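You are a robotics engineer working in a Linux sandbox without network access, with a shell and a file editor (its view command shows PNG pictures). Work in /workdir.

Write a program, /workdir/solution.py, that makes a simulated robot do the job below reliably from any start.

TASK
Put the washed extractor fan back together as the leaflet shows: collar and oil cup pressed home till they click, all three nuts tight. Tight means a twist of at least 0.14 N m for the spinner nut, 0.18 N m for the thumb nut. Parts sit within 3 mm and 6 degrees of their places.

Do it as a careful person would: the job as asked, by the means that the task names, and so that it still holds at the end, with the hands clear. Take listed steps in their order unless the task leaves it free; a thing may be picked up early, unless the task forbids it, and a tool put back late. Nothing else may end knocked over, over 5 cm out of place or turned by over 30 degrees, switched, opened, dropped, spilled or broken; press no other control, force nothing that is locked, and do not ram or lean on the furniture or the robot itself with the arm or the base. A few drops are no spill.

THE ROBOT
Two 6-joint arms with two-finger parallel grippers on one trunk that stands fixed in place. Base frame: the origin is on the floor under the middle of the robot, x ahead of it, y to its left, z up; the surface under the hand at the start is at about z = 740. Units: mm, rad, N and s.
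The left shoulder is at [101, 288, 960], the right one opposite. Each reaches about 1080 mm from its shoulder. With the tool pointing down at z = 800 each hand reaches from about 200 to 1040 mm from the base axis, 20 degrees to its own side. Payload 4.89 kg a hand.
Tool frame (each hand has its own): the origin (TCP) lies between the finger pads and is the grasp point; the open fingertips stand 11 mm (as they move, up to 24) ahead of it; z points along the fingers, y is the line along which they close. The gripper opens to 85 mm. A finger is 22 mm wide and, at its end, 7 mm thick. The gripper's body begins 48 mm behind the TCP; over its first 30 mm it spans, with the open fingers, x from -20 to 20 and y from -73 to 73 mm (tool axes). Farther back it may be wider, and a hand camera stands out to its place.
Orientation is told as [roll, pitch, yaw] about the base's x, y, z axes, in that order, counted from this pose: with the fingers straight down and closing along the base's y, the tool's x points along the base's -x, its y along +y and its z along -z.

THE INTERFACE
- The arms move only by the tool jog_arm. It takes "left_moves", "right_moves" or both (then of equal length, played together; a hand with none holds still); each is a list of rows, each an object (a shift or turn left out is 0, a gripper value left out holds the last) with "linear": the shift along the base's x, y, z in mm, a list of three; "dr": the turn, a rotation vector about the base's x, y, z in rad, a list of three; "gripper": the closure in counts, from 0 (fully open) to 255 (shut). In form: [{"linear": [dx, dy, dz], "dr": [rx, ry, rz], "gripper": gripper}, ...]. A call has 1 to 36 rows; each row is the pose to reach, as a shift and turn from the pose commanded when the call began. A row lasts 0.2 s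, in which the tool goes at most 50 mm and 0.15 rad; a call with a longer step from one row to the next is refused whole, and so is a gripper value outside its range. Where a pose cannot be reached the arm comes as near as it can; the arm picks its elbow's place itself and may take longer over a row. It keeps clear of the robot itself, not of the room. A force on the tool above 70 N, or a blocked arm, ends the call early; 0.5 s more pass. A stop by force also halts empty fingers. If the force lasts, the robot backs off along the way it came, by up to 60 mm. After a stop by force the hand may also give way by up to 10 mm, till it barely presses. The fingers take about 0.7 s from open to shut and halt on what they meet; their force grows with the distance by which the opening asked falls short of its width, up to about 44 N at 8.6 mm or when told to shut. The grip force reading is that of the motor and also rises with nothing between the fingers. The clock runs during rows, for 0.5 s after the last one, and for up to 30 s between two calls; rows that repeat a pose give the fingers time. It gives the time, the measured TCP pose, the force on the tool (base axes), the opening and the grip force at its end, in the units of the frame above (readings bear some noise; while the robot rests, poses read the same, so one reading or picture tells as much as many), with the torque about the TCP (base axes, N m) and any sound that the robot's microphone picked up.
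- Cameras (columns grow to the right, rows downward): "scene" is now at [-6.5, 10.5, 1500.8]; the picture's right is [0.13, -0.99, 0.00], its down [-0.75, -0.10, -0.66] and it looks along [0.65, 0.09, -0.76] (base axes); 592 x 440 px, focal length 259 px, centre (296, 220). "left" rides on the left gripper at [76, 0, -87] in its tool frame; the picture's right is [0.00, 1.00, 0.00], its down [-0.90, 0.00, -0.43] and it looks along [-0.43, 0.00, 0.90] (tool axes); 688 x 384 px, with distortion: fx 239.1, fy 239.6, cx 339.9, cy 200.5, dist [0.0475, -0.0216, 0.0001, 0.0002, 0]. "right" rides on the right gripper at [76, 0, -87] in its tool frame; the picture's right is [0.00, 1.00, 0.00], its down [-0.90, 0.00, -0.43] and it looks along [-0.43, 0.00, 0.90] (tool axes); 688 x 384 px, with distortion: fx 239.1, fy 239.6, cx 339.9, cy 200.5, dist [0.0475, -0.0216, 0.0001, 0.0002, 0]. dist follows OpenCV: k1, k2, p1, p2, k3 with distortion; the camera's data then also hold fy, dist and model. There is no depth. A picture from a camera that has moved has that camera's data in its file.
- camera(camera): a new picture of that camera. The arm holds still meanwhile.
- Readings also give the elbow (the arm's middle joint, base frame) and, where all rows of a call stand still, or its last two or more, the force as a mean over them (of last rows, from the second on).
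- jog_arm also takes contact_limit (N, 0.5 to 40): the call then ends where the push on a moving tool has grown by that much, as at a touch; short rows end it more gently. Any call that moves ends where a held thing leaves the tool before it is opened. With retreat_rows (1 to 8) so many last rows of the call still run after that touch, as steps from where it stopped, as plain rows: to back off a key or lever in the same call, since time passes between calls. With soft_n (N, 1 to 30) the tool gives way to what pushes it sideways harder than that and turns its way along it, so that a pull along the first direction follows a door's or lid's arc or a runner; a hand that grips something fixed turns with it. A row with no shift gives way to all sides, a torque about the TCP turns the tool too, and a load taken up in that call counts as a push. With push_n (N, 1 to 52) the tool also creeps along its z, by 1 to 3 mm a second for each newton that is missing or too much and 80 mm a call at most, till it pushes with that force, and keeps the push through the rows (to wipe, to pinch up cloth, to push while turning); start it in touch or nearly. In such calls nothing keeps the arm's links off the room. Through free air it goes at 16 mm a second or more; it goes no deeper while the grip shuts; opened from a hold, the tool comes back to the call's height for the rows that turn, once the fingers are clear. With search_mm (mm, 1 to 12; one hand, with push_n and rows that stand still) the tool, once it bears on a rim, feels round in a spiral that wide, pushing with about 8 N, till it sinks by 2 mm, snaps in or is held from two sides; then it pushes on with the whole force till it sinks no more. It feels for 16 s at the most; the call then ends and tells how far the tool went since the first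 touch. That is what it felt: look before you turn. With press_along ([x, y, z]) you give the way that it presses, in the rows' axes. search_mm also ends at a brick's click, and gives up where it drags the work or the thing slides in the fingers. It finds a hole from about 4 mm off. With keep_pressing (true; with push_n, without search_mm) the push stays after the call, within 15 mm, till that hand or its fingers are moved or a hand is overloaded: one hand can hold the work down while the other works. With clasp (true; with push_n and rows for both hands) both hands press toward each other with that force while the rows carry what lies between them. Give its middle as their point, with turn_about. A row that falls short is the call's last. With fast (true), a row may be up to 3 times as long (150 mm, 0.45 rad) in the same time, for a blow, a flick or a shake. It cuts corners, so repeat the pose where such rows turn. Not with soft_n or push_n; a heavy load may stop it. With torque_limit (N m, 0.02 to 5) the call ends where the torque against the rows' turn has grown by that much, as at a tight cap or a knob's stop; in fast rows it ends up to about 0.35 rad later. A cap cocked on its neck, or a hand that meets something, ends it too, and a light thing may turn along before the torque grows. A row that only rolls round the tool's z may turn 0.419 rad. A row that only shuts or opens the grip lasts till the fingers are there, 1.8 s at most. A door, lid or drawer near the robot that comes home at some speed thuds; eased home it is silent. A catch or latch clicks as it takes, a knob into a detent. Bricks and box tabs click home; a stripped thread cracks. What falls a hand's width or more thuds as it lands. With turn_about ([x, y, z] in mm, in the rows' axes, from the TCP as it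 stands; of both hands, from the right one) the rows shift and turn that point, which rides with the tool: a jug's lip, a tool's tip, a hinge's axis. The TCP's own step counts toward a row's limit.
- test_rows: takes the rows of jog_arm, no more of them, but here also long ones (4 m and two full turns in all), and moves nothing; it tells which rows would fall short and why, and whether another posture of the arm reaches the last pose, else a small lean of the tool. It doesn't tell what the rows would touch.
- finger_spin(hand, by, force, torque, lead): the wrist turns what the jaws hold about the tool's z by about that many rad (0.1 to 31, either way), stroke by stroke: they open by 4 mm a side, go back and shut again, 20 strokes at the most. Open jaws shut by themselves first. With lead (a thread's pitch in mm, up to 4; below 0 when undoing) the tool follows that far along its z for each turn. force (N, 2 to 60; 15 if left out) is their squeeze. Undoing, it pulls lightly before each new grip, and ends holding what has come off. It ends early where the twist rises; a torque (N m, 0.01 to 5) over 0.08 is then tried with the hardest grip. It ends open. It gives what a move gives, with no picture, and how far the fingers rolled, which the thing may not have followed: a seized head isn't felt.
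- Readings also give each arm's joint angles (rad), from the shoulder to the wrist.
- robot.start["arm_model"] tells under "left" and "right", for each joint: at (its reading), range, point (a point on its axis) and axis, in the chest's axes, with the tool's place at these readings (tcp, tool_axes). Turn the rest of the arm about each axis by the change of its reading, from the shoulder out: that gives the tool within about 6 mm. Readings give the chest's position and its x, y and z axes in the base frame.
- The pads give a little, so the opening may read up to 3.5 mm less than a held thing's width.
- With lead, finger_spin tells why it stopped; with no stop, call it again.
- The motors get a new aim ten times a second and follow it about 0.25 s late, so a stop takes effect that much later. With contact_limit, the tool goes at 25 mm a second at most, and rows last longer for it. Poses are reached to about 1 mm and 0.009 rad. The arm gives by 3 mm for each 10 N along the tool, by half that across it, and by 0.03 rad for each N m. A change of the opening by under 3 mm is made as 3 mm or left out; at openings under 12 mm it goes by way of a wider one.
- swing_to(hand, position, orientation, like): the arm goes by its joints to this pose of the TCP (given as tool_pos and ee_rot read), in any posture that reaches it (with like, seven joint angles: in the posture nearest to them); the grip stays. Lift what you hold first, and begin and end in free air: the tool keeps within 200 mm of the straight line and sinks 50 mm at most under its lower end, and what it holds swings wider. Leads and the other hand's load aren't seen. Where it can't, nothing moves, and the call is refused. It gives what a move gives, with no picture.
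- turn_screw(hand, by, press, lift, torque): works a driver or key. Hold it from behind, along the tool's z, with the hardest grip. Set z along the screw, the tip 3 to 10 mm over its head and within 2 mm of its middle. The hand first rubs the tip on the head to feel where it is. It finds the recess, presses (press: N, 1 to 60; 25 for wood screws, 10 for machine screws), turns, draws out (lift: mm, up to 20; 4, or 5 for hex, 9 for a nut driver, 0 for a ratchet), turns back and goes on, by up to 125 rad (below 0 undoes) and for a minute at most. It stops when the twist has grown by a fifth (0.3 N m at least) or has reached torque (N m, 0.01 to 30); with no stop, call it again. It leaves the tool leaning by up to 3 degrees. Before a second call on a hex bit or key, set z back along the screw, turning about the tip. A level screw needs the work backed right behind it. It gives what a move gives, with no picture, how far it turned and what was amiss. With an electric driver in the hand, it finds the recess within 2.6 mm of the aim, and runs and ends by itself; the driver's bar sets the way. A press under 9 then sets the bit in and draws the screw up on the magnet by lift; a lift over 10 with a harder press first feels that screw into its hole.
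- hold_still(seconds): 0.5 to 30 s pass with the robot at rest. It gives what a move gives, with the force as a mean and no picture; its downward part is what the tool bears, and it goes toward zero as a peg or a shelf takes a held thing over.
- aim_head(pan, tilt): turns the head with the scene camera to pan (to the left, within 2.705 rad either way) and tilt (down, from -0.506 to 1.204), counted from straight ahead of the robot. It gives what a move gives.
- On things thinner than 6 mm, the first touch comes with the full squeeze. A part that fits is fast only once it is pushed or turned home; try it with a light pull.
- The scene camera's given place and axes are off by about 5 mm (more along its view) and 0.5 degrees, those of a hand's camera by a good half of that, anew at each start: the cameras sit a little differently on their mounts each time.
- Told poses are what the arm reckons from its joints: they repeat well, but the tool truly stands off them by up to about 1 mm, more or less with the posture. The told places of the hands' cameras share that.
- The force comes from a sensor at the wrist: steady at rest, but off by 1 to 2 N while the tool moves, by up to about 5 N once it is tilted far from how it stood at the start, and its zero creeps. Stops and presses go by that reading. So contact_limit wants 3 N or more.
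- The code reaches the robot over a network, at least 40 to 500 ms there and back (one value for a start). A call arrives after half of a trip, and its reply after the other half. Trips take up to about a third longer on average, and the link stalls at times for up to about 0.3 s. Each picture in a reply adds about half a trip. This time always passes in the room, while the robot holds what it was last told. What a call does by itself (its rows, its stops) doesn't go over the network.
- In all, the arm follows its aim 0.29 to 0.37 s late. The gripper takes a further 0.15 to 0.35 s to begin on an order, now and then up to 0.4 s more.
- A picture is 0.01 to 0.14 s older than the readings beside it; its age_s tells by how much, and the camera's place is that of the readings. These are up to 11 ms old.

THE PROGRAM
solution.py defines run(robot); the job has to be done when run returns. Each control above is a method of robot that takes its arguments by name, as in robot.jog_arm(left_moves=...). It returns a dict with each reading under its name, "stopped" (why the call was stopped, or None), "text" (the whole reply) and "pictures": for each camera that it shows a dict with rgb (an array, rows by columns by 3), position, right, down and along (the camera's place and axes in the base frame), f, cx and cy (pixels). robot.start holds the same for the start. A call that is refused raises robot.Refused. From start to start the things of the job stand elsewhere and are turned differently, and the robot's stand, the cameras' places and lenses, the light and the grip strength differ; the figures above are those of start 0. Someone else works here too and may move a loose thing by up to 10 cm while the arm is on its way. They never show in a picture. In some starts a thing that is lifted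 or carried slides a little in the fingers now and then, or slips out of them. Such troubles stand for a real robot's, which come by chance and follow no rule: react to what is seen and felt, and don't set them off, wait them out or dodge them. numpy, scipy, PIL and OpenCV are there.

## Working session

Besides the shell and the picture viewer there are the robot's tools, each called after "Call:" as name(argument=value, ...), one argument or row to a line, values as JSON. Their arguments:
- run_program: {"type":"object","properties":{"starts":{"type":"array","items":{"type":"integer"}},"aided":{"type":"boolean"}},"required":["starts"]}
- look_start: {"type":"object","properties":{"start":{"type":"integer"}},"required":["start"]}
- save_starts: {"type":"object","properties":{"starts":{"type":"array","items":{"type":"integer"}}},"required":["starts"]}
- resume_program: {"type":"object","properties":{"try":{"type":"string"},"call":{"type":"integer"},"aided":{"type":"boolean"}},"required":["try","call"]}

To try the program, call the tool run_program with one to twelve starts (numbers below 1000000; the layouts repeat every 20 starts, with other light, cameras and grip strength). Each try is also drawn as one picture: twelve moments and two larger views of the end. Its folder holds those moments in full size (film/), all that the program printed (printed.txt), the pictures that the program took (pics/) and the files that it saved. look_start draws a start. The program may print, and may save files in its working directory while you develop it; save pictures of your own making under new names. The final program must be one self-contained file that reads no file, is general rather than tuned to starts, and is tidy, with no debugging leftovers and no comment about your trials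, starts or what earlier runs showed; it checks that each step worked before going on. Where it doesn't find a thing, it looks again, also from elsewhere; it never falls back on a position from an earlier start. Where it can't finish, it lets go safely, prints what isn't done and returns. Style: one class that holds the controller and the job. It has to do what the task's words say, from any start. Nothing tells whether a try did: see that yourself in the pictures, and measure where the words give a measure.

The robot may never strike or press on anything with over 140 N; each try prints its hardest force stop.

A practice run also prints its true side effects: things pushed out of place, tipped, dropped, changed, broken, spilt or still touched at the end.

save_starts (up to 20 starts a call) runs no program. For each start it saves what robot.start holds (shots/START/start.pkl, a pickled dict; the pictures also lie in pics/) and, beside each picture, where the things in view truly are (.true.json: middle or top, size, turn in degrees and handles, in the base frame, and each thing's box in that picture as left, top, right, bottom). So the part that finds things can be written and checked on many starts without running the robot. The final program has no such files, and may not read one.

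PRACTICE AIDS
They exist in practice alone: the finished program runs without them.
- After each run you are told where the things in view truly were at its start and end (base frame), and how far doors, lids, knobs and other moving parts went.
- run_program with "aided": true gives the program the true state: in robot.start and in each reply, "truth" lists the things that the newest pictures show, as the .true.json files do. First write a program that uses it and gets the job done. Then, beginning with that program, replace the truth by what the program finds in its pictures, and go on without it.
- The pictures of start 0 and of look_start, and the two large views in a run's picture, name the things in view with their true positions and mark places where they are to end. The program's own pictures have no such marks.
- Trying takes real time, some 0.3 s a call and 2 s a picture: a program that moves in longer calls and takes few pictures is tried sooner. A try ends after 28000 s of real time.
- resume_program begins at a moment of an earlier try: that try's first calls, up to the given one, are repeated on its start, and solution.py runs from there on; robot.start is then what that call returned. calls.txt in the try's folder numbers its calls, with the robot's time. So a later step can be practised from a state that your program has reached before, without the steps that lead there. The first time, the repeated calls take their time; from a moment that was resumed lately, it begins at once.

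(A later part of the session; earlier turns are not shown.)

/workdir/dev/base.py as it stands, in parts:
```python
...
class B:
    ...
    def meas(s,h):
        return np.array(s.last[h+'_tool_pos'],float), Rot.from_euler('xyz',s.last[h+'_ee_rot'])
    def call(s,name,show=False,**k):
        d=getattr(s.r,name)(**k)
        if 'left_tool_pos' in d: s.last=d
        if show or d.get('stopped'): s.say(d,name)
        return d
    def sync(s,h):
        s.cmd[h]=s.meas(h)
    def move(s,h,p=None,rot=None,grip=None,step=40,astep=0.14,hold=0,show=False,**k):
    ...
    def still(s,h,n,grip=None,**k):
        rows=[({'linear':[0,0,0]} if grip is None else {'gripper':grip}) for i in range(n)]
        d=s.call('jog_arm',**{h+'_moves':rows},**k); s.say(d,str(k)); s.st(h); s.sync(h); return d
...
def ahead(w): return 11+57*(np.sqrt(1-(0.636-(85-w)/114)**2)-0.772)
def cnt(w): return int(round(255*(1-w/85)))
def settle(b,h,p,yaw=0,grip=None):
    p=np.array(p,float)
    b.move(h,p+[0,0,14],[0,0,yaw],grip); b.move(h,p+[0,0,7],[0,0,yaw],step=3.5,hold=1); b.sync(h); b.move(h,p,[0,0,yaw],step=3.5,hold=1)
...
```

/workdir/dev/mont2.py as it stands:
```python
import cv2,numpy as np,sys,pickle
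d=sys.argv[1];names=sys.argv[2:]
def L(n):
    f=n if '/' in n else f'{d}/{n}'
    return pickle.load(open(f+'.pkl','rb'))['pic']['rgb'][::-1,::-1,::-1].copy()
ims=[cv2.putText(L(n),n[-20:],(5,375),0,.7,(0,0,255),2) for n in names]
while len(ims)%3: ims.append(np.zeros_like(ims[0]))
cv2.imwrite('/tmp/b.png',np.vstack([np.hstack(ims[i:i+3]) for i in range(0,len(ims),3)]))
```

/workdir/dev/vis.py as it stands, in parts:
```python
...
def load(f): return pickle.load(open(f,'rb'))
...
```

```bash
cd /workdir; cat > dev/e8.py <<'E'
def run(robot):
    b=B(robot); b.say=lambda *a,**k:None
    T={}
    def pic(h,n=None):
        d=robot.camera(camera=h); tr=d.get('truth',[])
        if n: pickle.dump({'pic':d['pictures'][h],'truth':tr,'hand':h,'pose':{h:(b.last[h+'_tool_pos'],b.last[h+'_ee_rot']) for h in ('left','right')},'w':b.last[h+'_grip_width']},open(n+'.pkl','wb'))
        return tr
    def mv(h,p,yaw=0,grip=None,**k):
        d=b.move(h,p,[0,0,yaw],grip,hold=1,**k)
        if d.get('stopped') and 'contact_limit' not in k: print('STOP',d['stopped'],d['time'],d[h+'_tool_pos'],d[h+'_grip_width'])
        if d.get('heard'): print('heard',d['heard'],d['time'])
        if np.linalg.norm(b.meas(h)[0]-p)>2.5: b.sync(h)
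        return d
    A=[]
    for x in (420,680):
        mv('left',[x,230,1080]);mv('right',[x,-230,1080])
        for t in pic('left')+pic('right'):
            if not any(u['name']==t['name'] and np.hypot(*(np.array(u['centre'])-t['centre'])[:2])<3 for u in A): A.append(t)
    F=[t for t in A if t['name']=='fan frame'][0]; C=np.array(F['centre'][:2]); a=np.radians(F['yaw']); R=np.array([[np.cos(a),-np.sin(a)],[np.sin(a),np.cos(a)]])
    def near(tr,n,xy):
        L=[t for t in tr if t['name']==n]
        return min(L,key=lambda t:np.hypot(*(np.array(t['centre'][:2])-xy))) if L else None
    def inh(h,n,tag):
        p,r=b.meas(h); t=near(pic(h,tag),n,p[:2])
        if t is None: print(tag,'not seen');return None
        o=r.inv().apply(np.array(t['centre'])-p)
        print(' ',tag,'t%.0f'%b.last['time'],o.round(1),'yaw %.0f'%((t['yaw']-np.degrees(b.last[h+'_ee_rot'][2])+180)%360-180),'tilt',t['tilt'],'w',b.last[h+'_grip_width'],t['foot_top_z'][0])
        return t
    th=[t for t in A if t['name']=='thumb nut']
    g=lambda n:[t for t in A if t['name']==n][0]
    jobs=[(g('shaft collar'),741.5,27.5,C,829,774),(g('fan propeller'),760.5,39.5,C,829,786),(g('spinner nut'),746,33,C,829,818),(g('oil cup'),754,29.5,C+R@[87,-87],808,800),(g('fan guard'),796,43.5,C,820,800),(th[0],744,27,C+R@[90,90],820,804),(th[1],744,27,C-R@[90,90],820,804)]
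    for k,(t,tip,w,S,top,seat) in enumerate(jobs):
        n=t['name'];xy=np.array(t['centre'][:2]);h='left' if xy[1]>0 else 'right';o='right' if h=='left' else 'left';sg=1 if h=='left' else -1
        mv(o,[*b.cmd[o][0][:2],960]);mv(o,[480,-sg*520,1080])
        l=R.T@(xy-C);yaw=0
        if np.linalg.norm(np.maximum(np.abs(l)-110,0))<65:
            yaw=a+(0 if abs(l[0])>abs(l[1]) else np.pi/2);yaw=(yaw+np.pi/2)%np.pi-np.pi/2
        y2=0
        if 'guard' in n:
            dy=(a-np.radians(t['yaw'])+np.pi/2)%np.pi-np.pi/2;yaw=-dy/2;y2=dy/2
        mv(h,[*b.cmd[h][0][:2],950],0,cnt(w+20));mv(h,[*xy,950],yaw);mv(h,[*xy,tip+ahead(w)+60],yaw)
        t2=near(pic(h,f'{k}hover'),n,xy)
        if t2['centre']!=t['centre']:
            print('MOVED',n,t['centre'],t2['centre'],t['yaw'],t2['yaw']);xy=np.array(t2['centre'][:2])
            if 'guard' in n:
                dy=(a-np.radians(t2['yaw'])+np.pi/2)%np.pi-np.pi/2;yaw=-dy/2;y2=dy/2
            mv(h,[*xy,tip+ahead(w)+60],yaw)
        settle(b,h,[*xy,tip+ahead(w)],yaw)
        pic(h,f'{k}open')
        b.still(h,1,255) if 0 else b.call('jog_arm',**{h+'_moves':[{'gripper':255}]})
        inh(h,n,f'{k}grip')
        up=tip+ahead(w)-740
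        zc=885+up if k>4 else 845+up
        mv(h,[*b.cmd[h][0][:2],zc],yaw);inh(h,n,f'{k}lift')
        mv(h,[*S,zc],y2);t=inh(h,n,f'{k}over')
        if b.last[h+'_grip_width']<20:
            print('LOST',t);mv(h,[*S,1000],0,0);print(near(pic(h,'lost'),n,S));return
        off=np.array(t['centre'][:2])-S
        if 'prop' in n: off=np.array(t['centre'][:2])*0
        settle(b,h,[*(b.meas(h)[0][:2]-off),top+up+4],y2);inh(h,n,f'{k}near')
        d=mv(h,[*b.cmd[h][0][:2],seat+up-3],y2,step=3,contact_limit=5);z1=b.meas(h)[0][2]-up
        if z1>top-2.5:
            d=b.call('jog_arm',**{h+'_moves':[{}]*8},push_n=8,search_mm=5);b.sync(h);print('search',[l[:200] for l in d['text'].split('\n') if 'touch' in l or 'stop' in l])
        d=b.call('jog_arm',**{h+'_moves':[{}]*10},push_n={0:32,3:20}.get(k,6));b.sync(h)
        print(n,'contact %.1f end %.1f'%(z1,b.meas(h)[0][2]-up),d.get('heard'))
        if 'nut' in n:
            for i in range(4):
                d=b.call('finger_spin',hand=h,by=31,force=15,torque=0.18 if k==2 else 0.24,lead=1.25);b.sync(h)
                print('   spin',d['time'],d['stopped'],d.get('heard'),d.get('fingers rolled'),'z %.1f'%(b.meas(h)[0][2]-up),d[h+'_ee_rot'],d[h+'_moment'],near(pic(h),n,S)['foot_top_z'])
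                if 'twist' in str(d['stopped']): break
        else: b.call('jog_arm',**{h+'_moves':[{'gripper':cnt(w+16)}]})
        mv(h,[*b.cmd[h][0][:2],930],b.last[h+'_ee_rot'][2]);mv(h,[*b.cmd[h][0][:2],950]);t=near(pic(h,f'{k}done'),n,S);print('  done',(np.array(t['centre'][:2])-S).round(1),t['foot_top_z'],t['tilt'])
E
cat dev/base.py dev/e8.py > solution.py
```

```text
(no output)
```

Call:
run_program(
  starts=[1,3,7],
  aided=true,
)

```text
start 1: the program ran to its end; ended at 349 s after 135 calls; force stops 0; side effects: none; picture: runs/010_start1/film.png
truly, at the start (base frame, mm): fan frame middle [643.0, -15.0, 785.0], turned 6.0 degrees; fan propeller middle [656.0, -327.0, 756.0], turned -46.0 degrees; fan guard middle [782.0, 283.0, 774.0], turned -115.0 degrees; shaft collar middle [450.0, -23.0, 746.0], turned -99.0 degrees; spinner nut middle [488.0, -94.0, 753.0], turned -165.0 degrees; oil cup middle [488.0, -196.0, 755.0], turned 113.0 degrees; thumb nut middle [440.0, 83.0, 750.0], turned 13.0 degrees; thumb nut middle [407.0, 166.0, 750.0], turned -52.0 degrees; brass nut middle [587.0, 510.0, 749.0], turned -90.0 degrees; brass nut middle [507.0, 510.0, 749.0], turned -90.0 degrees; leaflet middle [885.0, -125.0, 873.0], turned -88.0 degrees
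truly, at the end (base frame, mm): fan frame middle [643.0, -15.0, 785.0], turned 6.0 degrees; fan propeller middle [645.0, -14.0, 802.0], turned -44.0 degrees; fan guard middle [726.0, 249.0, 774.0], turned -118.0 degrees; spinner nut middle [643.0, -15.0, 831.0], turned -161.0 degrees; oil cup middle [738.0, -93.0, 815.0], turned 112.0 degrees; thumb nut middle [440.0, 83.0, 750.0], turned 13.0 degrees; thumb nut middle [407.0, 166.0, 750.0], turned -52.0 degrees; leaflet middle [885.0, -125.0, 873.0], turned -88.0 degrees; chestnut dish middle [512.0, -490.0, 758.0], turned -50.0 degrees; omelette dish middle [512.0, -575.0, 758.0], turned 110.0 degrees; lotus root dish middle [597.0, -490.0, 758.0], turned -170.0 degrees; roe dish middle [597.0, -575.0, 758.0], turned -130.0 degrees; fish cake dish middle [512.0, -660.0, 758.0], turned 30.0 degrees; bean dish middle [597.0, -660.0, 758.0], turned -90.0 degrees; prawn dish middle [682.0, -490.0, 758.0], turned 70.0 degrees; pea dish middle [682.0, -575.0, 758.0], turned -10.0 degrees
  0grip t27 [ -0.4   0.5 -18.9] yaw -100 tilt 0 w 27.6 740.0
  0lift t29 [ -0.3   0.5 -18.8] yaw -100 tilt 0 w 27.6 846.0
  0over t31 [  0.    0.3 -19.3] yaw -100 tilt 0 w 27.6 845.0
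  0near t36 [ -0.1   0.3 -19.3] yaw -100 tilt 0 w 27.6 833.0
shaft collar contact 775.2 end 772.7 snap
  done [0. 0.] [774.0, 786.0] 0
  1grip t65 [ -0.8   1.3 -26.6] yaw -46 tilt 0 w 38.8 740.0
  1lift t67 [ -0.5   1.7 -26.7] yaw -46 tilt 0 w 38.8 845.0
  1over t70 [ -0.7   1.4 -27. ] yaw -46 tilt 0 w 38.8 845.0
  1near t75 [ -0.4   1.9 -26.5] yaw -46 tilt 0 w 38.8 832.0
fan propeller contact 826.3 end 822.6 None
  done [2. 1.] [786.0, 818.0] 0
  2grip t99 [  0.5  -0.  -16.8] yaw -171 tilt 0 w 32.5 740.0
  2lift t101 [  0.5  -0.3 -17.2] yaw -171 tilt 0 w 32.5 845.0
  2over t104 [ -0.    0.9 -17.2] yaw -172 tilt 0 w 32.5 845.0
  2near t108 [  0.2   0.8 -17.4] yaw -172 tilt 0 w 32.5 833.0
spinner nut contact 826.4 end 826.4 None
   spin 179.8 None None 17.977 z 824.0 [-0.009, -0.001, -2.259] [-0.08, 0.01, 0.0] [822.0, 847.0]
   spin 247.2 None None 15.708 z 821.0 [-0.002, 0.002, -2.263] [-0.01, -0.04, 0.0] [819.0, 844.0]
   spin 285.3 the twist at the wrist rose to the torque asked for None 3.962 z 820.7 [0.004, -0.01, 0.923] [-0.07, 0.02, 0.0] [818.0, 843.0]
  done [0. 0.] [818.0, 843.0] 0
  3grip t305 [ -0.1  -0.1 -22.6] yaw 113 tilt 0 w 29.4 740.0
  3lift t307 [ -0.4   0.2 -22.5] yaw 113 tilt 0 w 29.4 845.0
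  3over t310 [ -0.6   1.  -22.4] yaw 113 tilt 0 w 29.4 845.0
  3near t314 [ -0.7   0.8 -22.6] yaw 113 tilt 0 w 29.4 812.0
oil cup contact 805.4 end 800.1 snap
  done [-0.6 -0.6] [800.0, 830.0] 0
  4grip t341 [-65.3  -2.  -44. ] yaw -148 tilt 0 w 0.0 740.0
  4lift t343 [ -65.3   -1.8 -148.8] yaw -148 tilt 0 w 0.0 740.0
  4over t346 [ -56.9  271.  -148.7] yaw -89 tilt 0 w 0.0 740.0
LOST {'name': 'fan guard', 'centre': [726.0, 249.0, 774.0], 'size': [205.0, 205.0, 68.0], 'yaw': -118.0, 'tilt': 0, 'foot_top_z': [740.0, 808.0]}
{'name': 'fan guard', 'centre': [726.0, 249.0, 774.0], 'size': [205.0, 205.0, 68.0], 'yaw': -118.0, 'tilt': 0, 'foot_top_z': [740.0, 808.0]}

start 3: the program ran to its end; ended at 825 s after 205 calls; force stops 0; side effects: none; picture: runs/010_start3/film.png
truly, at the start (base frame, mm): fan frame middle [635.0, 54.0, 785.0], turned -80.0 degrees; fan propeller middle [603.0, -262.0, 756.0], turned -29.0 degrees; fan guard middle [751.0, 409.0, 774.0], turned 74.0 degrees; shaft collar middle [428.0, 38.0, 746.0], turned -123.0 degrees; spinner nut middle [429.0, -258.0, 753.0], turned -85.0 degrees; oil cup middle [422.0, 107.0, 755.0], turned -148.0 degrees; thumb nut middle [327.0, 113.0, 750.0], turned 16.0 degrees; thumb nut middle [390.0, 281.0, 750.0], turned 69.0 degrees; brass nut middle [587.0, 560.0, 749.0], turned -90.0 degrees; brass nut middle [507.0, 560.0, 749.0], turned -90.0 degrees; chestnut dish middle [512.0, -440.0, 758.0], turned -50.0 degrees; lotus root dish middle [597.0, -440.0, 758.0], turned -170.0 degrees; leaflet middle [891.0, -13.0, 873.0], turned -87.0 degrees; prawn dish middle [682.0, -440.0, 758.0], turned 70.0 degrees; cross bar middle [547.0, 630.0, 748.0], turned 0.0 degrees
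truly, at the end (base frame, mm): fan frame middle [635.0, 54.0, 785.0], turned -80.0 degrees; fan propeller middle [635.0, 52.0, 802.0], turned -162.0 degrees; fan guard middle [635.0, 54.0, 834.0], turned 100.0 degrees; spinner nut middle [635.0, 54.0, 831.0], turned -80.0 degrees; oil cup middle [565.0, -47.0, 815.0], turned -148.0 degrees; thumb nut middle [739.0, -18.0, 815.0], turned -4.0 degrees; thumb nut middle [530.0, 127.0, 815.0], turned 54.0 degrees; omelette dish middle [512.0, -525.0, 758.0], turned 110.0 degrees; chestnut dish middle [512.0, -440.0, 758.0], turned -50.0 degrees; fish cake dish middle [512.0, -610.0, 758.0], turned 30.0 degrees; roe dish middle [597.0, -525.0, 758.0], turned -130.0 degrees; lotus root dish middle [597.0, -440.0, 758.0], turned -170.0 degrees; bean dish middle [597.0, -610.0, 758.0], turned -90.0 degrees; pea dish middle [682.0, -525.0, 758.0], turned -10.0 degrees; prawn dish middle [682.0, -440.0, 758.0], turned 70.0 degrees; kelp dish middle [682.0, -610.0, 758.0], turned 150.0 degrees
.8] yaw -85 tilt 0 w 32.6 845.0
  2over t128 [  0.    0.8 -15.8] yaw -85 tilt 0 w 32.6 845.0
  2near t134 [  0.    1.  -16.4] yaw -85 tilt 0 w 32.6 834.0
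spinner nut contact 825.3 end 825.3 None
   spin 207.1 None None 17.802 z 823.6 [-0.005, 0.003, -2.091] [0.09, 0.06, -0.03] [822.0, 847.0]
   spin 273.8 None None 15.708 z 821.4 [0.015, 0.0, -2.082] [0.04, -0.02, -0.02] [819.0, 844.0]
   spin 313.0 the twist at the wrist rose to the torque asked for snap 3.979 z 821.3 [-0.009, -0.007, 0.974] [0.12, -0.08, -0.04] [818.0, 843.0]
  done [0. 0.] [818.0, 843.0] 0
  3grip t340 [ -0.2  -0.3 -22.4] yaw -148 tilt 0 w 30.1 740.0
  3lift t343 [ -0.1  -0.3 -22.9] yaw -148 tilt 0 w 30.1 845.0
  3over t346 [ -0.3  -0.5 -22. ] yaw -148 tilt 0 w 30.1 845.0
  3near t351 [ -0.1  -0.4 -22. ] yaw -148 tilt 0 w 30.1 812.0
oil cup contact 801.4 end 800.0 snap
  done [ 0.6 -0.2] [800.0, 830.0] 0
  4grip t384 [  0.4  -0.3 -44.4] yaw 87 tilt 0 w 44.2 740.0
  4lift t386 [  0.6  -0.3 -44.7] yaw 87 tilt 0 w 44.2 844.0
  4over t390 [  0.2  -0.6 -43.5] yaw 87 tilt 0 w 44.2 844.0
  4near t396 [  0.2   0.1 -44.5] yaw 87 tilt 0 w 44.2 823.0
fan guard contact 800.6 end 800.6 None
  done [0. 0.] [800.0, 868.0] 0
  5grip t428 [ -0.1  -0.3 -17.5] yaw 16 tilt 0 w 26.2 740.0
  5lift t430 [ -0.4  -0.3 -17.6] yaw 16 tilt 0 w 26.2 885.0
  5over t434 [ -1.1  -0.3 -16.9] yaw 16 tilt 0 w 26.2 885.0
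  5near t440 [ -0.9  -0.3 -17.4] yaw 16 tilt 0 w 26.2 824.0
thumb nut contact 812.6 end 812.5 None
   spin 511.6 None None 18.675 z 809.9 [-0.004, -0.003, -2.957] [-0.01, 0.03, 0.01] [809.0, 829.0]
   spin 575.9 None None 15.882 z 808.2 [-0.002, 0.007, -3.131] [0.04, 0.03, 0.01] [806.0, 826.0]
   spin 611.8 the twist at the wrist rose to the torque asked for None 3.351 z 807.8 [0.001, -0.007, -0.323] [0.07, 0.03, 0.02] [805.0, 825.0]
  done [0.7 1. ] [805.0, 825.0] 0
  6grip t636 [ -0.5   0.2 -17.3] yaw 69 tilt 1 w 26.9 740.0
  6lift t639 [ -0.3   0.1 -17. ] yaw 69 tilt 1 w 26.9 885.0
  6over t642 [ -0.7   0.3 -17.8] yaw 69 tilt 1 w 26.9 885.0
  6near t648 [ -0.8  -0.1 -16.9] yaw 69 tilt 1 w 26.9 824.0
thumb nut contact 811.9 end 811.9 None
   spin 719.3 None None 18.675 z 808.8 [-0.007, 0.009, -2.969] [0.02, 0.0, 0.0] [809.0, 829.0]
   spin 784.2 None None 15.708 z 807.7 [-0.012, 0.007, -2.964] [0.06, -0.04, 0.01] [806.0, 826.0]
   spin 820.1 the twist at the wrist rose to the torque asked for None 3.526 z 807.5 [0.005, 0.005, -0.351] [0.03, 0.07, 0.01] [805.0, 825.0]
  done [-0.7 -0. ] [805.0, 825.0] 0

start 7: the program ran to its end; ended at 424 s after 161 calls; force stops 0; side effects: none; picture: runs/010_start7/film.png
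truly, at the start (base frame, mm): fan frame middle [604.0, 42.0, 785.0], turned -89.0 degrees; fan propeller middle [654.0, -240.0, 756.0], turned 171.0 degrees; fan guard middle [517.0, 310.0, 774.0], turned -110.0 degrees; shaft collar middle [391.0, -190.0, 746.0], turned 15.0 degrees; spinner nut middle [535.0, -167.0, 753.0], turned 88.0 degrees; oil cup middle [418.0, -23.0, 755.0], turned 87.0 degrees; thumb nut middle [442.0, -104.0, 750.0], turned 30.0 degrees; thumb nut middle [564.0, -109.0, 750.0], turned -163.0 degrees; lotus root dish middle [597.0, -440.0, 758.0], turned -170.0 degrees; chestnut dish middle [512.0, -440.0, 758.0], turned -50.0 degrees; prawn dish middle [682.0, -440.0, 758.0], turned 70.0 degrees; leaflet middle [881.0, -7.0, 873.0], turned -93.0 degrees; roe dish middle [597.0, -525.0, 758.0], turned -130.0 degrees; omelette dish middle [512.0, -525.0, 758.0], turned 110.0 degrees; pea dish middle [682.0, -525.0, 758.0], turned -10.0 degrees; brass nut middle [587.0, 560.0, 749.0], turned -90.0 degrees
truly, at the end (base frame, mm): fan frame middle [604.0, 42.0, 785.0], turned -89.0 degrees; fan propeller middle [603.0, 45.0, 802.0], turned 37.0 degrees; fan guard middle [604.0, 42.0, 834.0], turned -89.0 degrees; spinner nut middle [604.0, 42.0, 831.0], turned 97.0 degrees; oil cup middle [519.0, -47.0, 815.0], turned 87.0 degrees; thumb nut middle [384.0, -185.0, 750.0], turned 25.0 degrees; thumb nut middle [564.0, -109.0, 750.0], turned -163.0 degrees; leaflet middle [881.0, -7.0, 873.0], turned -93.0 degrees; brass nut middle [507.0, 560.0, 749.0], turned -90.0 degrees; brass nut middle [587.0, 560.0, 749.0], turned -90.0 degrees; cross bar middle [547.0, 630.0, 748.0], turned 0.0 degrees; radish round middle [422.0, 746.0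, 757.0], turned -90.0 degrees; press tub middle [547.0, 820.0, 799.0], turned -90.0 degrees
  0grip t31 [ -0.2  -0.2 -19. ] yaw 15 tilt 0 w 26.8 740.0
  0lift t33 [  0.1   0.4 -18.7] yaw 15 tilt 0 w 26.8 845.0
  0over t37 [  0.3   0.3 -18.5] yaw 15 tilt 0 w 26.8 846.0
  0near t42 [  0.3  -0.7 -18.3] yaw 15 tilt 0 w 26.8 834.0
shaft collar contact 821.6 end 774.6 None
  done [0. 0.] [775.0, 787.0] 0
  1grip t72 [  0.1  -3.1 -27.4] yaw 170 tilt 0 w 39.2 740.0
  1lift t74 [ -0.1  -2.8 -26.8] yaw 170 tilt 0 w 39.2 844.0
  1over t77 [  0.4  -2.5 -26.8] yaw 170 tilt 0 w 39.2 844.0
  1near t82 [  0.6  -3.3 -27. ] yaw 170 tilt 0 w 39.2 832.0
fan propeller contact 787.4 end 787.3 None
  done [-1. -2.] [787.0, 819.0] 0
  2grip t115 [  0.3  -0.5 -15.7] yaw 88 tilt 0 w 32.8 740.0
  2lift t117 [ -0.2  -0.3 -16.1] yaw 88 tilt 0 w 32.8 845.0
  2over t120 [ -0.6  -0.3 -16.5] yaw 88 tilt 0 w 32.8 845.0
  2near t125 [ -0.   -0.3 -16.1] yaw 88 tilt 0 w 32.8 834.0
spinner nut contact 825.3 end 825.3 None
   spin 199.1 None None 17.802 z 823.1 [0.005, -0.016, -2.077] [0.03, -0.06, -0.02] [822.0, 847.0]
   spin 268.6 None None 15.708 z 820.0 [-0.011, -0.018, -2.073] [-0.04, -0.13, 0.0] [819.0, 844.0]
   spin 308.4 the twist at the wrist rose to the torque asked for snap 3.91 z 820.2 [0.009, 0.012, 1.117] [0.05, -0.11, -0.02] [818.0, 843.0]
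  done [0. 0.] [818.0, 843.0] 0
  3grip t332 [ -0.8  -0.4 -23. ] yaw 87 tilt 0 w 30.0 740.0
  3lift t334 [ -1.3   0.3 -22.7] yaw 87 tilt 0 w 30.0 845.0
  3over t336 [ -1.1  -0.1 -23.3] yaw 87 tilt 0 w 30.0 844.0
  3near t341 [ -0.7   0.3 -22.6] yaw 87 tilt 0 w 30.0 811.0
oil cup contact 801.7 end 800.7 snap
  done [ 0.5 -0.5] [800.0, 830.0] 0
  4grip t372 [  0.1   0.3 -43.9] yaw -99 tilt 0 w 43.2 740.0
  4lift t374 [  0.1   0.2 -43.9] yaw -99 tilt 0 w 43.2 845.0
  4over t378 [ -0.1  -0.6 -43.7] yaw -99 tilt 0 w 43.2 845.0
  4near t383 [ -0.1  -0.  -43.9] yaw -99 tilt 0 w 43.2 823.0
fan guard contact 800.1 end 800.1 None
  done [0. 0.] [800.0, 868.0] 0
  5grip t416 [-59.2 -80.2 -18. ] yaw 24 tilt 0 w 0.0 740.0
  5lift t418 [ -59.   -80.3 -162.7] yaw 24 tilt 0 w 0.0 740.0
  5over t421 [-130.9  -62.  -162.7] yaw -163 tilt 0 w 0.0 740.0
LOST {'name': 'thumb nut', 'centre': [564.0, -109.0, 750.0], 'size': [27.0, 27.0, 20.0], 'yaw': -163.0, 'tilt': 0, 'foot_top_z': [740.0, 760.0]}
{'name': 'thumb nut', 'centre': [564.0, -109.0, 750.0], 'size': [27.0, 27.0, 20.0], 'yaw': -163.0, 'tilt': 0, 'foot_top_z': [740.0, 760.0]}
```

```bash
cd /workdir; python - <<'E'
s=open('dev/e8.py').read()
i=s.index("    for k,(t,tip,w,S,top,seat)")
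s=s[:i].replace("        print(' ',tag,","        LOG.append((o,t['tilt'],(t['yaw']-np.degrees(b.last[h+'_ee_rot'][2])+180)%360-180,b.last[h+'_grip_width'],tag));return t\n        print(' ',tag,")
s=s.replace("    T={}\n","    LOG=[]\n")
s+='''    for k,(t,tip,w,S,top,seat) in enumerate(jobs):
        n=t['name'];xy=np.array(t['centre'][:2]);h='left' if xy[1]>0 else 'right';o='right' if h=='left' else 'left';sg=1 if h=='left' else -1
        mv(o,[*b.cmd[o][0][:2],960]);mv(o,[480,-sg*520,1080])
        for att in range(2):
            l=R.T@(xy-C);yaw=0
            if np.linalg.norm(np.maximum(np.abs(l)-110,0))<65:
                yaw=a+(0 if abs(l[0])>abs(l[1]) else np.pi/2);yaw=(yaw+np.pi/2)%np.pi-np.pi/2
            mv(h,[*b.cmd[h][0][:2],930],0,cnt(w+20));mv(h,[*xy,930],yaw)
            for dz in (50,25,0):
                mv(h,[*xy,tip+ahead(w)+dz],yaw,step=25 if dz<50 else 40)
                t2=near(pic(h,f'{k}_{att}open{dz}'),n,xy)
                if np.abs(np.array(t2['centre'][:2])-xy).max()>2: break
            else: break
            print('MOVED',n,dz,xy,t2['centre'],t['yaw'],t2['yaw']);xy=np.array(t2['centre'][:2])
        b.call('jog_arm',**{h+'_moves':[{'gripper':255}]})
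        LOG.clear();inh(h,n,f'{k}grip')
        up=tip+ahead(w)-740;zc=845+up
        for tag,p in (('lift',[*xy,zc]),('over',[*S,zc]),('back',[*xy,zc]),('down',[*xy,743+up])):
            mv(h,p,yaw);t3=inh(h,n,f'{k}{tag}')
            if b.last[h+'_grip_width']<20: print('LOST',n,tag,t3);break
        if any(np.abs(l[0]-LOG[0][0]).max()>1.6 or abs(l[1]-LOG[0][1])>1 or abs(l[2]-LOG[0][2])>1.6 for l in LOG): print(n,[(l[4],l[0].round(1).tolist(),l[1],round(l[2]),l[3]) for l in LOG])
        if b.last[h+'_grip_width']>20: mv(h,[*xy,740+up],yaw,step=2,contact_limit=5)
        b.call('jog_arm',**{h+'_moves':[{'gripper':cnt(w+16)}]})
        mv(h,[*b.cmd[h][0][:2],930],yaw)
'''
open('dev/e9.py','w').write(s)
E
cat dev/base.py dev/e9.py > solution.py
```

```text
(no output)
```

Call:
run_program(
  starts=[2,4,5,6,8,9,10],
  aided=true,
)

```text
start 2: the program ran to its end; ended at 208 s after 169 calls; force stops 0; side effects: none; picture: runs/011_start2/film.png
truly, at the start (base frame, mm): fan frame middle [596.0, 95.0, 785.0], turned -85.0 degrees; fan propeller middle [663.0, -196.0, 756.0], turned -33.0 degrees; fan guard middle [719.0, 361.0, 774.0], turned -83.0 degrees; shaft collar middle [758.0, -29.0, 746.0], turned -107.0 degrees; spinner nut middle [426.0, 89.0, 753.0], turned -75.0 degrees; oil cup middle [404.0, -274.0, 755.0], turned -36.0 degrees; thumb nut middle [464.0, 290.0, 750.0], turned 90.0 degrees; thumb nut middle [362.0, 75.0, 750.0], turned 41.0 degrees; brass nut middle [507.0, 560.0, 749.0], turned -90.0 degrees; brass nut middle [587.0, 560.0, 749.0], turned -90.0 degrees; cross bar middle [547.0, 630.0, 748.0], turned 0.0 degrees; radish round middle [422.0, 746.0, 757.0], turned -90.0 degrees
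truly, at the end (base frame, mm): fan frame middle [596.0, 95.0, 785.0], turned -85.0 degrees; fan propeller middle [663.0, -195.0, 756.0], turned -33.0 degrees; fan guard middle [719.0, 361.0, 774.0], turned -83.0 degrees; shaft collar middle [758.0, -28.0, 746.0], turned -107.0 degrees; spinner nut middle [426.0, 89.0, 753.0], turned -75.0 degrees; oil cup middle [404.0, -273.0, 755.0], turned -49.0 degrees; thumb nut middle [464.0, 290.0, 750.0], turned 77.0 degrees; thumb nut middle [362.0, 74.0, 750.0], turned 41.0 degrees; omelette dish middle [512.0, -525.0, 758.0], turned 110.0 degrees; chestnut dish middle [512.0, -440.0, 758.0], turned -50.0 degrees; fish cake dish middle [512.0, -610.0, 758.0], turned 30.0 degrees; roe dish middle [597.0, -525.0, 758.0], turned -130.0 degrees; lotus root dish middle [597.0, -440.0, 758.0], turned -170.0 degrees; bean dish middle [597.0, -610.0, 758.0], turned -90.0 degrees; pea dish middle [682.0, -525.0, 758.0], turned -10.0 degrees; prawn dish middle [682.0, -440.0, 758.0], turned 70.0 degrees
oil cup [('3grip', [-0.3, -0.5, -22.7], 0, -37, 29.6), ('3lift', [-0.7, -0.3, -23.0], 0, -37, 29.6), ('3over', [-0.3, -0.2, -22.7], 0, -37, 29.6), ('3back', [-0.2, 0.6, -22.3], 0, -49, 29.2), ('3down', [-0.1, -0.3, -22.5], 0, -49, 29.2)]
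thumb nut [('5grip', [0.3, -0.4, -17.2], 1, 90, 27.2), ('5lift', [0.7, -0.5, -17.6], 1, 90, 27.2), ('5over', [0.3, -0.3, -17.4], 1, 90, 27.2), ('5back', [0.2, -0.7, -15.9], 1, 79, 26.4), ('5down', [-0.1, -0.3, -16.2], 1, 79, 26.4)]

start 4: the program ran to its end; ended at 243 s after 175 calls; force stops 0; side effects: none; picture: runs/011_start4/film.png
truly, at the start (base frame, mm): fan frame middle [730.0, 57.0, 785.0], turned -83.0 degrees; fan propeller middle [779.0, -290.0, 756.0], turned -93.0 degrees; fan guard middle [699.0, 352.0, 774.0], turned 167.0 degrees; shaft collar middle [613.0, -116.0, 746.0], turned -80.0 degrees; spinner nut middle [580.0, -311.0, 753.0], turned 163.0 degrees; oil cup middle [785.0, -100.0, 755.0], turned 151.0 degrees; thumb nut middle [498.0, 348.0, 750.0], turned 155.0 degrees; thumb nut middle [506.0, 140.0, 750.0], turned -124.0 degrees; brass nut middle [687.0, 560.0, 749.0], turned -90.0 degrees; brass nut middle [607.0, 560.0, 749.0], turned -90.0 degrees; cross bar middle [647.0, 630.0, 748.0], turned 0.0 degrees
truly, at the end (base frame, mm): fan frame middle [730.0, 57.0, 785.0], turned -83.0 degrees; fan propeller middle [779.0, -291.0, 756.0], turned -93.0 degrees; fan guard middle [699.0, 352.0, 774.0], turned 167.0 degrees; shaft collar middle [613.0, -115.0, 746.0], turned -80.0 degrees; spinner nut middle [580.0, -311.0, 753.0], turned 163.0 degrees; oil cup middle [815.0, -170.0, 755.0], turned 156.0 degrees; thumb nut middle [498.0, 348.0, 750.0], turned 154.0 degrees; thumb nut middle [506.0, 140.0, 750.0], turned -124.0 degrees; omelette dish middle [612.0, -525.0, 758.0], turned 110.0 degrees; chestnut dish middle [612.0, -440.0, 758.0], turned -50.0 degrees; fish cake dish middle [612.0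, -610.0, 758.0], turned 30.0 degrees; roe dish middle [697.0, -525.0, 758.0], turned -130.0 degrees; lotus root dish middle [697.0, -440.0, 758.0], turned -170.0 degrees; bean dish middle [697.0, -610.0, 758.0], turned -90.0 degrees; pea dish middle [782.0, -525.0, 758.0], turned -10.0 degrees; prawn dish middle [782.0, -440.0, 758.0], turned 70.0 degrees
MOVED oil cup 25 [ 785. -100.] [816.0, -170.0, 755.0] 151.0 156.0

start 5: the program ran to its end; ended at 244 s after 169 calls; force stops 0; side effects: none; picture: runs/011_start5/film.png
truly, at the start (base frame, mm): fan frame middle [775.0, 76.0, 785.0], turned 1.0 degrees; fan propeller middle [774.0, -189.0, 756.0], turned 112.0 degrees; fan guard middle [742.0, 368.0, 774.0], turned 80.0 degrees; shaft collar middle [616.0, 187.0, 746.0], turned -54.0 degrees; spinner nut middle [635.0, -261.0, 753.0], turned 31.0 degrees; oil cup middle [641.0, -84.0, 755.0], turned -108.0 degrees; thumb nut middle [626.0, 60.0, 750.0], turned -77.0 degrees; thumb nut middle [509.0, 238.0, 750.0], turned 48.0 degrees; brass nut middle [657.0, 560.0, 749.0], turned -90.0 degrees; chestnut dish middle [662.0, -440.0, 758.0], turned -50.0 degrees; brass nut middle [737.0, 560.0, 749.0], turned -90.0 degrees; lotus root dish middle [747.0, -440.0, 758.0], turned -170.0 degrees; cross bar middle [697.0, 630.0, 748.0], turned 0.0 degrees
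truly, at the end (base frame, mm): fan frame middle [775.0, 76.0, 785.0], turned 1.0 degrees; fan propeller middle [774.0, -189.0, 756.0], turned 112.0 degrees; fan guard middle [741.0, 368.0, 774.0], turned 80.0 degrees; shaft collar middle [615.0, 186.0, 746.0], turned -53.0 degrees; spinner nut middle [635.0, -261.0, 753.0], turned 31.0 degrees; oil cup middle [640.0, -85.0, 755.0], turned -107.0 degrees; thumb nut middle [626.0, 59.0, 750.0], turned -77.0 degrees; thumb nut middle [510.0, 238.0, 750.0], turned 48.0 degrees; omelette dish middle [662.0, -525.0, 758.0], turned 110.0 degrees; chestnut dish middle [662.0, -440.0, 758.0], turned -50.0 degrees; fish cake dish middle [662.0, -610.0, 758.0], turned 30.0 degrees; brass nut middle [657.0, 560.0, 749.0], turned -90.0 degrees; roe dish middle [747.0, -525.0, 758.0], turned -130.0 degrees; lotus root dish middle [747.0, -440.0, 758.0], turned -170.0 degrees; bean dish middle [747.0, -610.0, 758.0], turned -90.0 degrees; brass nut middle [737.0, 560.0, 749.0], turned -90.0 degrees

start 6: the program ran to its end; ended at 245 s after 169 calls; force stops 0; side effects: none; picture: runs/011_start6/film.png
truly, at the start (base frame, mm): fan frame middle [726.0, -33.0, 785.0], turned -90.0 degrees; fan propeller middle [745.0, -282.0, 756.0], turned -91.0 degrees; fan guard middle [516.0, 233.0, 774.0], turned 89.0 degrees; shaft collar middle [547.0, -322.0, 746.0], turned 40.0 degrees; spinner nut middle [627.0, -236.0, 753.0], turned 167.0 degrees; oil cup middle [448.0, -301.0, 755.0], turned 112.0 degrees; thumb nut middle [466.0, 41.0, 750.0], turned -72.0 degrees; thumb nut middle [525.0, -34.0, 750.0], turned 110.0 degrees; lotus root dish middle [697.0, -540.0, 758.0], turned -170.0 degrees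; chestnut dish middle [612.0, -540.0, 758.0], turned -50.0 degrees; prawn dish middle [782.0, -540.0, 758.0], turned 70.0 degrees; brass nut middle [607.0, 460.0, 749.0], turned -90.0 degrees; roe dish middle [697.0, -625.0, 758.0], turned -130.0 degrees; omelette dish middle [612.0, -625.0, 758.0], turned 110.0 degrees; leaflet middle [996.0, -96.0, 873.0], turned -91.0 degrees; pea dish middle [782.0, -625.0, 758.0], turned -10.0 degrees
truly, at the end (base frame, mm): fan frame middle [726.0, -33.0, 785.0], turned -90.0 degrees; fan propeller middle [746.0, -283.0, 756.0], turned -91.0 degrees; fan guard middle [516.0, 233.0, 774.0], turned 89.0 degrees; shaft collar middle [547.0, -323.0, 746.0], turned 41.0 degrees; spinner nut middle [627.0, -236.0, 753.0], turned 167.0 degrees; oil cup middle [448.0, -301.0, 755.0], turned 111.0 degrees; thumb nut middle [466.0, 41.0, 750.0], turned -72.0 degrees; thumb nut middle [525.0, -34.0, 750.0], turned 110.0 degrees; radish round middle [522.0, 646.0, 757.0], turned -90.0 degrees; brass nut middle [607.0, 460.0, 749.0], turned -90.0 degrees; cross bar middle [647.0, 530.0, 748.0], turned 0.0 degrees; brass nut middle [687.0, 460.0, 749.0], turned -90.0 degrees; small cutting board middle [522.0, 720.0, 743.0], turned -90.0 degrees; press tub middle [647.0, 720.0, 799.0], turned -90.0 degrees

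start 8: the program ran to its end; ended at 262 s after 169 calls; force stops 0; side effects: none; picture: runs/011_start8/film.png
truly, at the start (base frame, mm): fan frame middle [530.0, -108.0, 785.0], turned 170.0 degrees; fan propeller middle [682.0, -348.0, 756.0], turned -94.0 degrees; fan guard middle [725.0, 223.0, 774.0], turned -80.0 degrees; shaft collar middle [352.0, -220.0, 746.0], turned 24.0 degrees; spinner nut middle [495.0, -335.0, 753.0], turned 80.0 degrees; oil cup middle [699.0, -227.0, 755.0], turned 139.0 degrees; thumb nut middle [725.0, -1.0, 750.0], turned -32.0 degrees; thumb nut middle [664.0, 67.0, 750.0], turned -10.0 degrees; brass nut middle [507.0, 410.0, 749.0], turned -90.0 degrees; brass nut middle [587.0, 410.0, 749.0], turned -90.0 degrees
truly, at the end (base frame, mm): fan frame middle [530.0, -108.0, 785.0], turned 170.0 degrees; fan propeller middle [682.0, -349.0, 756.0], turned -95.0 degrees; fan guard middle [725.0, 223.0, 774.0], turned -80.0 degrees; shaft collar middle [352.0, -220.0, 746.0], turned 24.0 degrees; spinner nut middle [495.0, -335.0, 753.0], turned 79.0 degrees; oil cup middle [699.0, -227.0, 755.0], turned 138.0 degrees; thumb nut middle [725.0, -1.0, 750.0], turned -32.0 degrees; thumb nut middle [664.0, 67.0, 750.0], turned -11.0 degrees; chestnut dish middle [512.0, -590.0, 758.0], turned -50.0 degrees; leaflet middle [891.0, -160.0, 873.0], turned -90.0 degrees; lotus root dish middle [597.0, -590.0, 758.0], turned -170.0 degrees; omelette dish middle [512.0, -675.0, 758.0], turned 110.0 degrees; roe dish middle [597.0, -675.0, 758.0], turned -130.0 degrees; prawn dish middle [682.0, -590.0, 758.0], turned 70.0 degrees; brass nut middle [587.0, 410.0, 749.0], turned -90.0 degrees; fish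 cake dish middle [512.0, -760.0, 758.0], turned 30.0 degrees

start 9: the program ran to its end; ended at 234 s after 166 calls; force stops 0; side effects: none; picture: runs/011_start9/film.png
truly, at the start (base frame, mm): fan frame middle [723.0, 23.0, 785.0], turned -91.0 degrees; fan propeller middle [779.0, -202.0, 756.0], turned -62.0 degrees; fan guard middle [784.0, 288.0, 774.0], turned -10.0 degrees; shaft collar middle [529.0, 79.0, 746.0], turned 11.0 degrees; spinner nut middle [575.0, -135.0, 753.0], turned 112.0 degrees; oil cup middle [583.0, -229.0, 755.0], turned 34.0 degrees; thumb nut middle [575.0, 6.0, 750.0], turned 176.0 degrees; thumb nut middle [578.0, 182.0, 750.0], turned -64.0 degrees; chestnut dish middle [612.0, -490.0, 758.0], turned -50.0 degrees; brass nut middle [607.0, 510.0, 749.0], turned -90.0 degrees; lotus root dish middle [697.0, -490.0, 758.0], turned -170.0 degrees; leaflet middle [995.0, -78.0, 873.0], turned -88.0 degrees; brass nut middle [687.0, 510.0, 749.0], turned -90.0 degrees; prawn dish middle [782.0, -490.0, 758.0], turned 70.0 degrees
truly, at the end (base frame, mm): fan frame middle [723.0, 23.0, 785.0], turned -91.0 degrees; fan propeller middle [779.0, -201.0, 756.0], turned -69.0 degrees; fan guard middle [784.0, 288.0, 774.0], turned -10.0 degrees; shaft collar middle [548.0, 73.0, 746.0], turned 14.0 degrees; spinner nut middle [574.0, -135.0, 753.0], turned 111.0 degrees; oil cup middle [583.0, -229.0, 755.0], turned 34.0 degrees; thumb nut middle [575.0, 6.0, 750.0], turned 176.0 degrees; thumb nut middle [578.0, 182.0, 750.0], turned -64.0 degrees; chestnut dish middle [612.0, -490.0, 758.0], turned -50.0 degrees; omelette dish middle [612.0, -575.0, 758.0], turned 110.0 degrees; fish cake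 dish middle [612.0, -660.0, 758.0], turned 30.0 degrees; brass nut middle [607.0, 510.0, 749.0], turned -90.0 degrees; lotus root dish middle [697.0, -490.0, 758.0], turned -170.0 degrees; brass nut middle [687.0, 510.0, 749.0], turned -90.0 degrees; roe dish middle [697.0, -575.0, 758.0], turned -130.0 degrees; bean dish middle [697.0, -660.0, 758.0], turned -90.0 degrees
STOP stopped in row 7 (left hand): the held thing left the tool; the commanded pose is now the measured one 35.9 [529.4, 78.6, 870.0] 0.0
heard thud 35.9
LOST shaft collar back {'name': 'shaft collar', 'centre': [548.0, 73.0, 746.0], 'size': [28.0, 28.0, 12.0], 'yaw': 14.0, 'tilt': 0, 'foot_top_z': [740.0, 752.0]}
shaft collar [('0grip', [-0.3, -0.1, -19.5], 0, 11, 27.3), ('0lift', [-0.1, 0.1, -18.8], 0, 12, 27.3), ('0over', [-0.1, 0.2, -18.9], 0, 12, 27.3), ('0back', [18.4, -5.4, -124.0], 0, 14, 0.0)]
fan propeller [('1grip', [0.1, 0.9, -27.4], 0, -62, 40.0), ('1lift', [0.8, 1.0, -27.3], 0, -62, 40.0), ('1over', [0.2, 0.3, -27.3], 0, -62, 40.0), ('1back', [0.4, 0.9, -27.7], 0, -69, 39.7), ('1down', [-0.1, 0.7, -27.3], 0, -69, 39.7)]

start 10: the program ran to its end; ended at 188 s after 169 calls; force stops 0; side effects: none; picture: runs/011_start10/film.png
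truly, at the start (base frame, mm): fan frame middle [657.0, -50.0, 785.0], turned -90.0 degrees; fan propeller middle [613.0, -361.0, 756.0], turned -172.0 degrees; fan guard middle [736.0, 289.0, 774.0], turned 68.0 degrees; shaft collar middle [478.0, 46.0, 746.0], turned -130.0 degrees; spinner nut middle [512.0, -86.0, 753.0], turned 169.0 degrees; oil cup middle [527.0, -245.0, 755.0], turned -157.0 degrees; thumb nut middle [723.0, 102.0, 750.0], turned 90.0 degrees; thumb nut middle [419.0, 156.0, 750.0], turned 36.0 degrees; brass nut middle [637.0, 460.0, 749.0], turned -90.0 degrees; brass nut middle [557.0, 460.0, 749.0], turned -90.0 degrees; cross bar middle [597.0, 530.0, 748.0], turned 0.0 degrees; lotus root dish middle [647.0, -540.0, 758.0], turned -170.0 degrees; chestnut dish middle [562.0, -540.0, 758.0], turned -50.0 degrees
truly, at the end (base frame, mm): fan frame middle [657.0, -50.0, 785.0], turned -90.0 degrees; fan propeller middle [613.0, -364.0, 756.0], turned -172.0 degrees; fan guard middle [736.0, 288.0, 774.0], turned 71.0 degrees; shaft collar middle [478.0, 46.0, 746.0], turned -131.0 degrees; spinner nut middle [512.0, -86.0, 753.0], turned 168.0 degrees; oil cup middle [527.0, -245.0, 755.0], turned -158.0 degrees; thumb nut middle [723.0, 102.0, 750.0], turned 90.0 degrees; thumb nut middle [419.0, 156.0, 750.0], turned 36.0 degrees; chestnut dish middle [562.0, -540.0, 758.0], turned -50.0 degrees; omelette dish middle [562.0, -625.0, 758.0], turned 110.0 degrees; lotus root dish middle [647.0, -540.0, 758.0], turned -170.0 degrees; roe dish middle [647.0, -625.0, 758.0], turned -130.0 degrees; brass nut middle [557.0, 460.0, 749.0], turned -90.0 degrees; fish cake dish middle [562.0, -710.0, 758.0], turned 30.0 degrees; prawn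 dish middle [732.0, -540.0, 758.0], turned 70.0 degrees; bean dish middle [647.0, -710.0, 758.0], turned -90.0 degrees
fan guard [('4grip', [0.5, -0.3, -44.0], 0, 68, 44.0), ('4lift', [0.3, -0.2, -44.2], 0, 68, 44.0), ('4over', [0.3, 0.8, -45.8], 0, 71, 44.0), ('4back', [1.0, -0.5, -45.1], 0, 71, 44.0), ('4down', [0.3, -0.5, -45.9], 0, 71, 44.0)]
thumb nut [('5grip', [-0.0, 0.4, -16.3], 0, -180, 27.3), ('5lift', [0.0, -0.4, -16.1], 0, -180, 27.3), ('5over', [-0.1, 0.4, -16.1], 0, -180, 27.3), ('5back', [-0.5, 0.3, -16.3], 0, 180, 27.3), ('5down', [0.1, 0.0, -16.1], 0, -180, 27.3)]
```

```bash
cd /workdir/dev; cat > crop.py <<'E'
import cv2,numpy as np,sys,pickle
# crop.py ncol x0 y0 x1 y1 k files
nc,x0,y0,x1,y1=map(int,sys.argv[1:6]);k=float(sys.argv[6]);names=sys.argv[7:]
ims=[cv2.putText(cv2.resize(pickle.load(open(n+'.pkl','rb'))['pic']['rgb'][::-1,::-1,::-1][y0:y1,x0:x1].copy(),None,fx=k,fy=k,interpolation=cv2.INTER_CUBIC),n[-16:],(5,15),0,.5,(0,0,255),1) for n in names]
while len(ims)%nc: ims.append(np.zeros_like(ims[0]))
cv2.imwrite('/tmp/b.png',np.vstack([np.hstack(ims[i:i+nc]) for i in range(0,len(ims),nc)]))
E
R=../runs/010_start3; python crop.py 5 268 70 428 230 2.4 $R/{0,1,2,3,5}open $R/{0,1,2,3,5}lift $R/{0,1,2,3,5}near; cp /tmp/b.png /tmp/c.png; python mont2.py $R 4hover 4grip 4over 4near 4done 6done
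```

```text
(no output)
```

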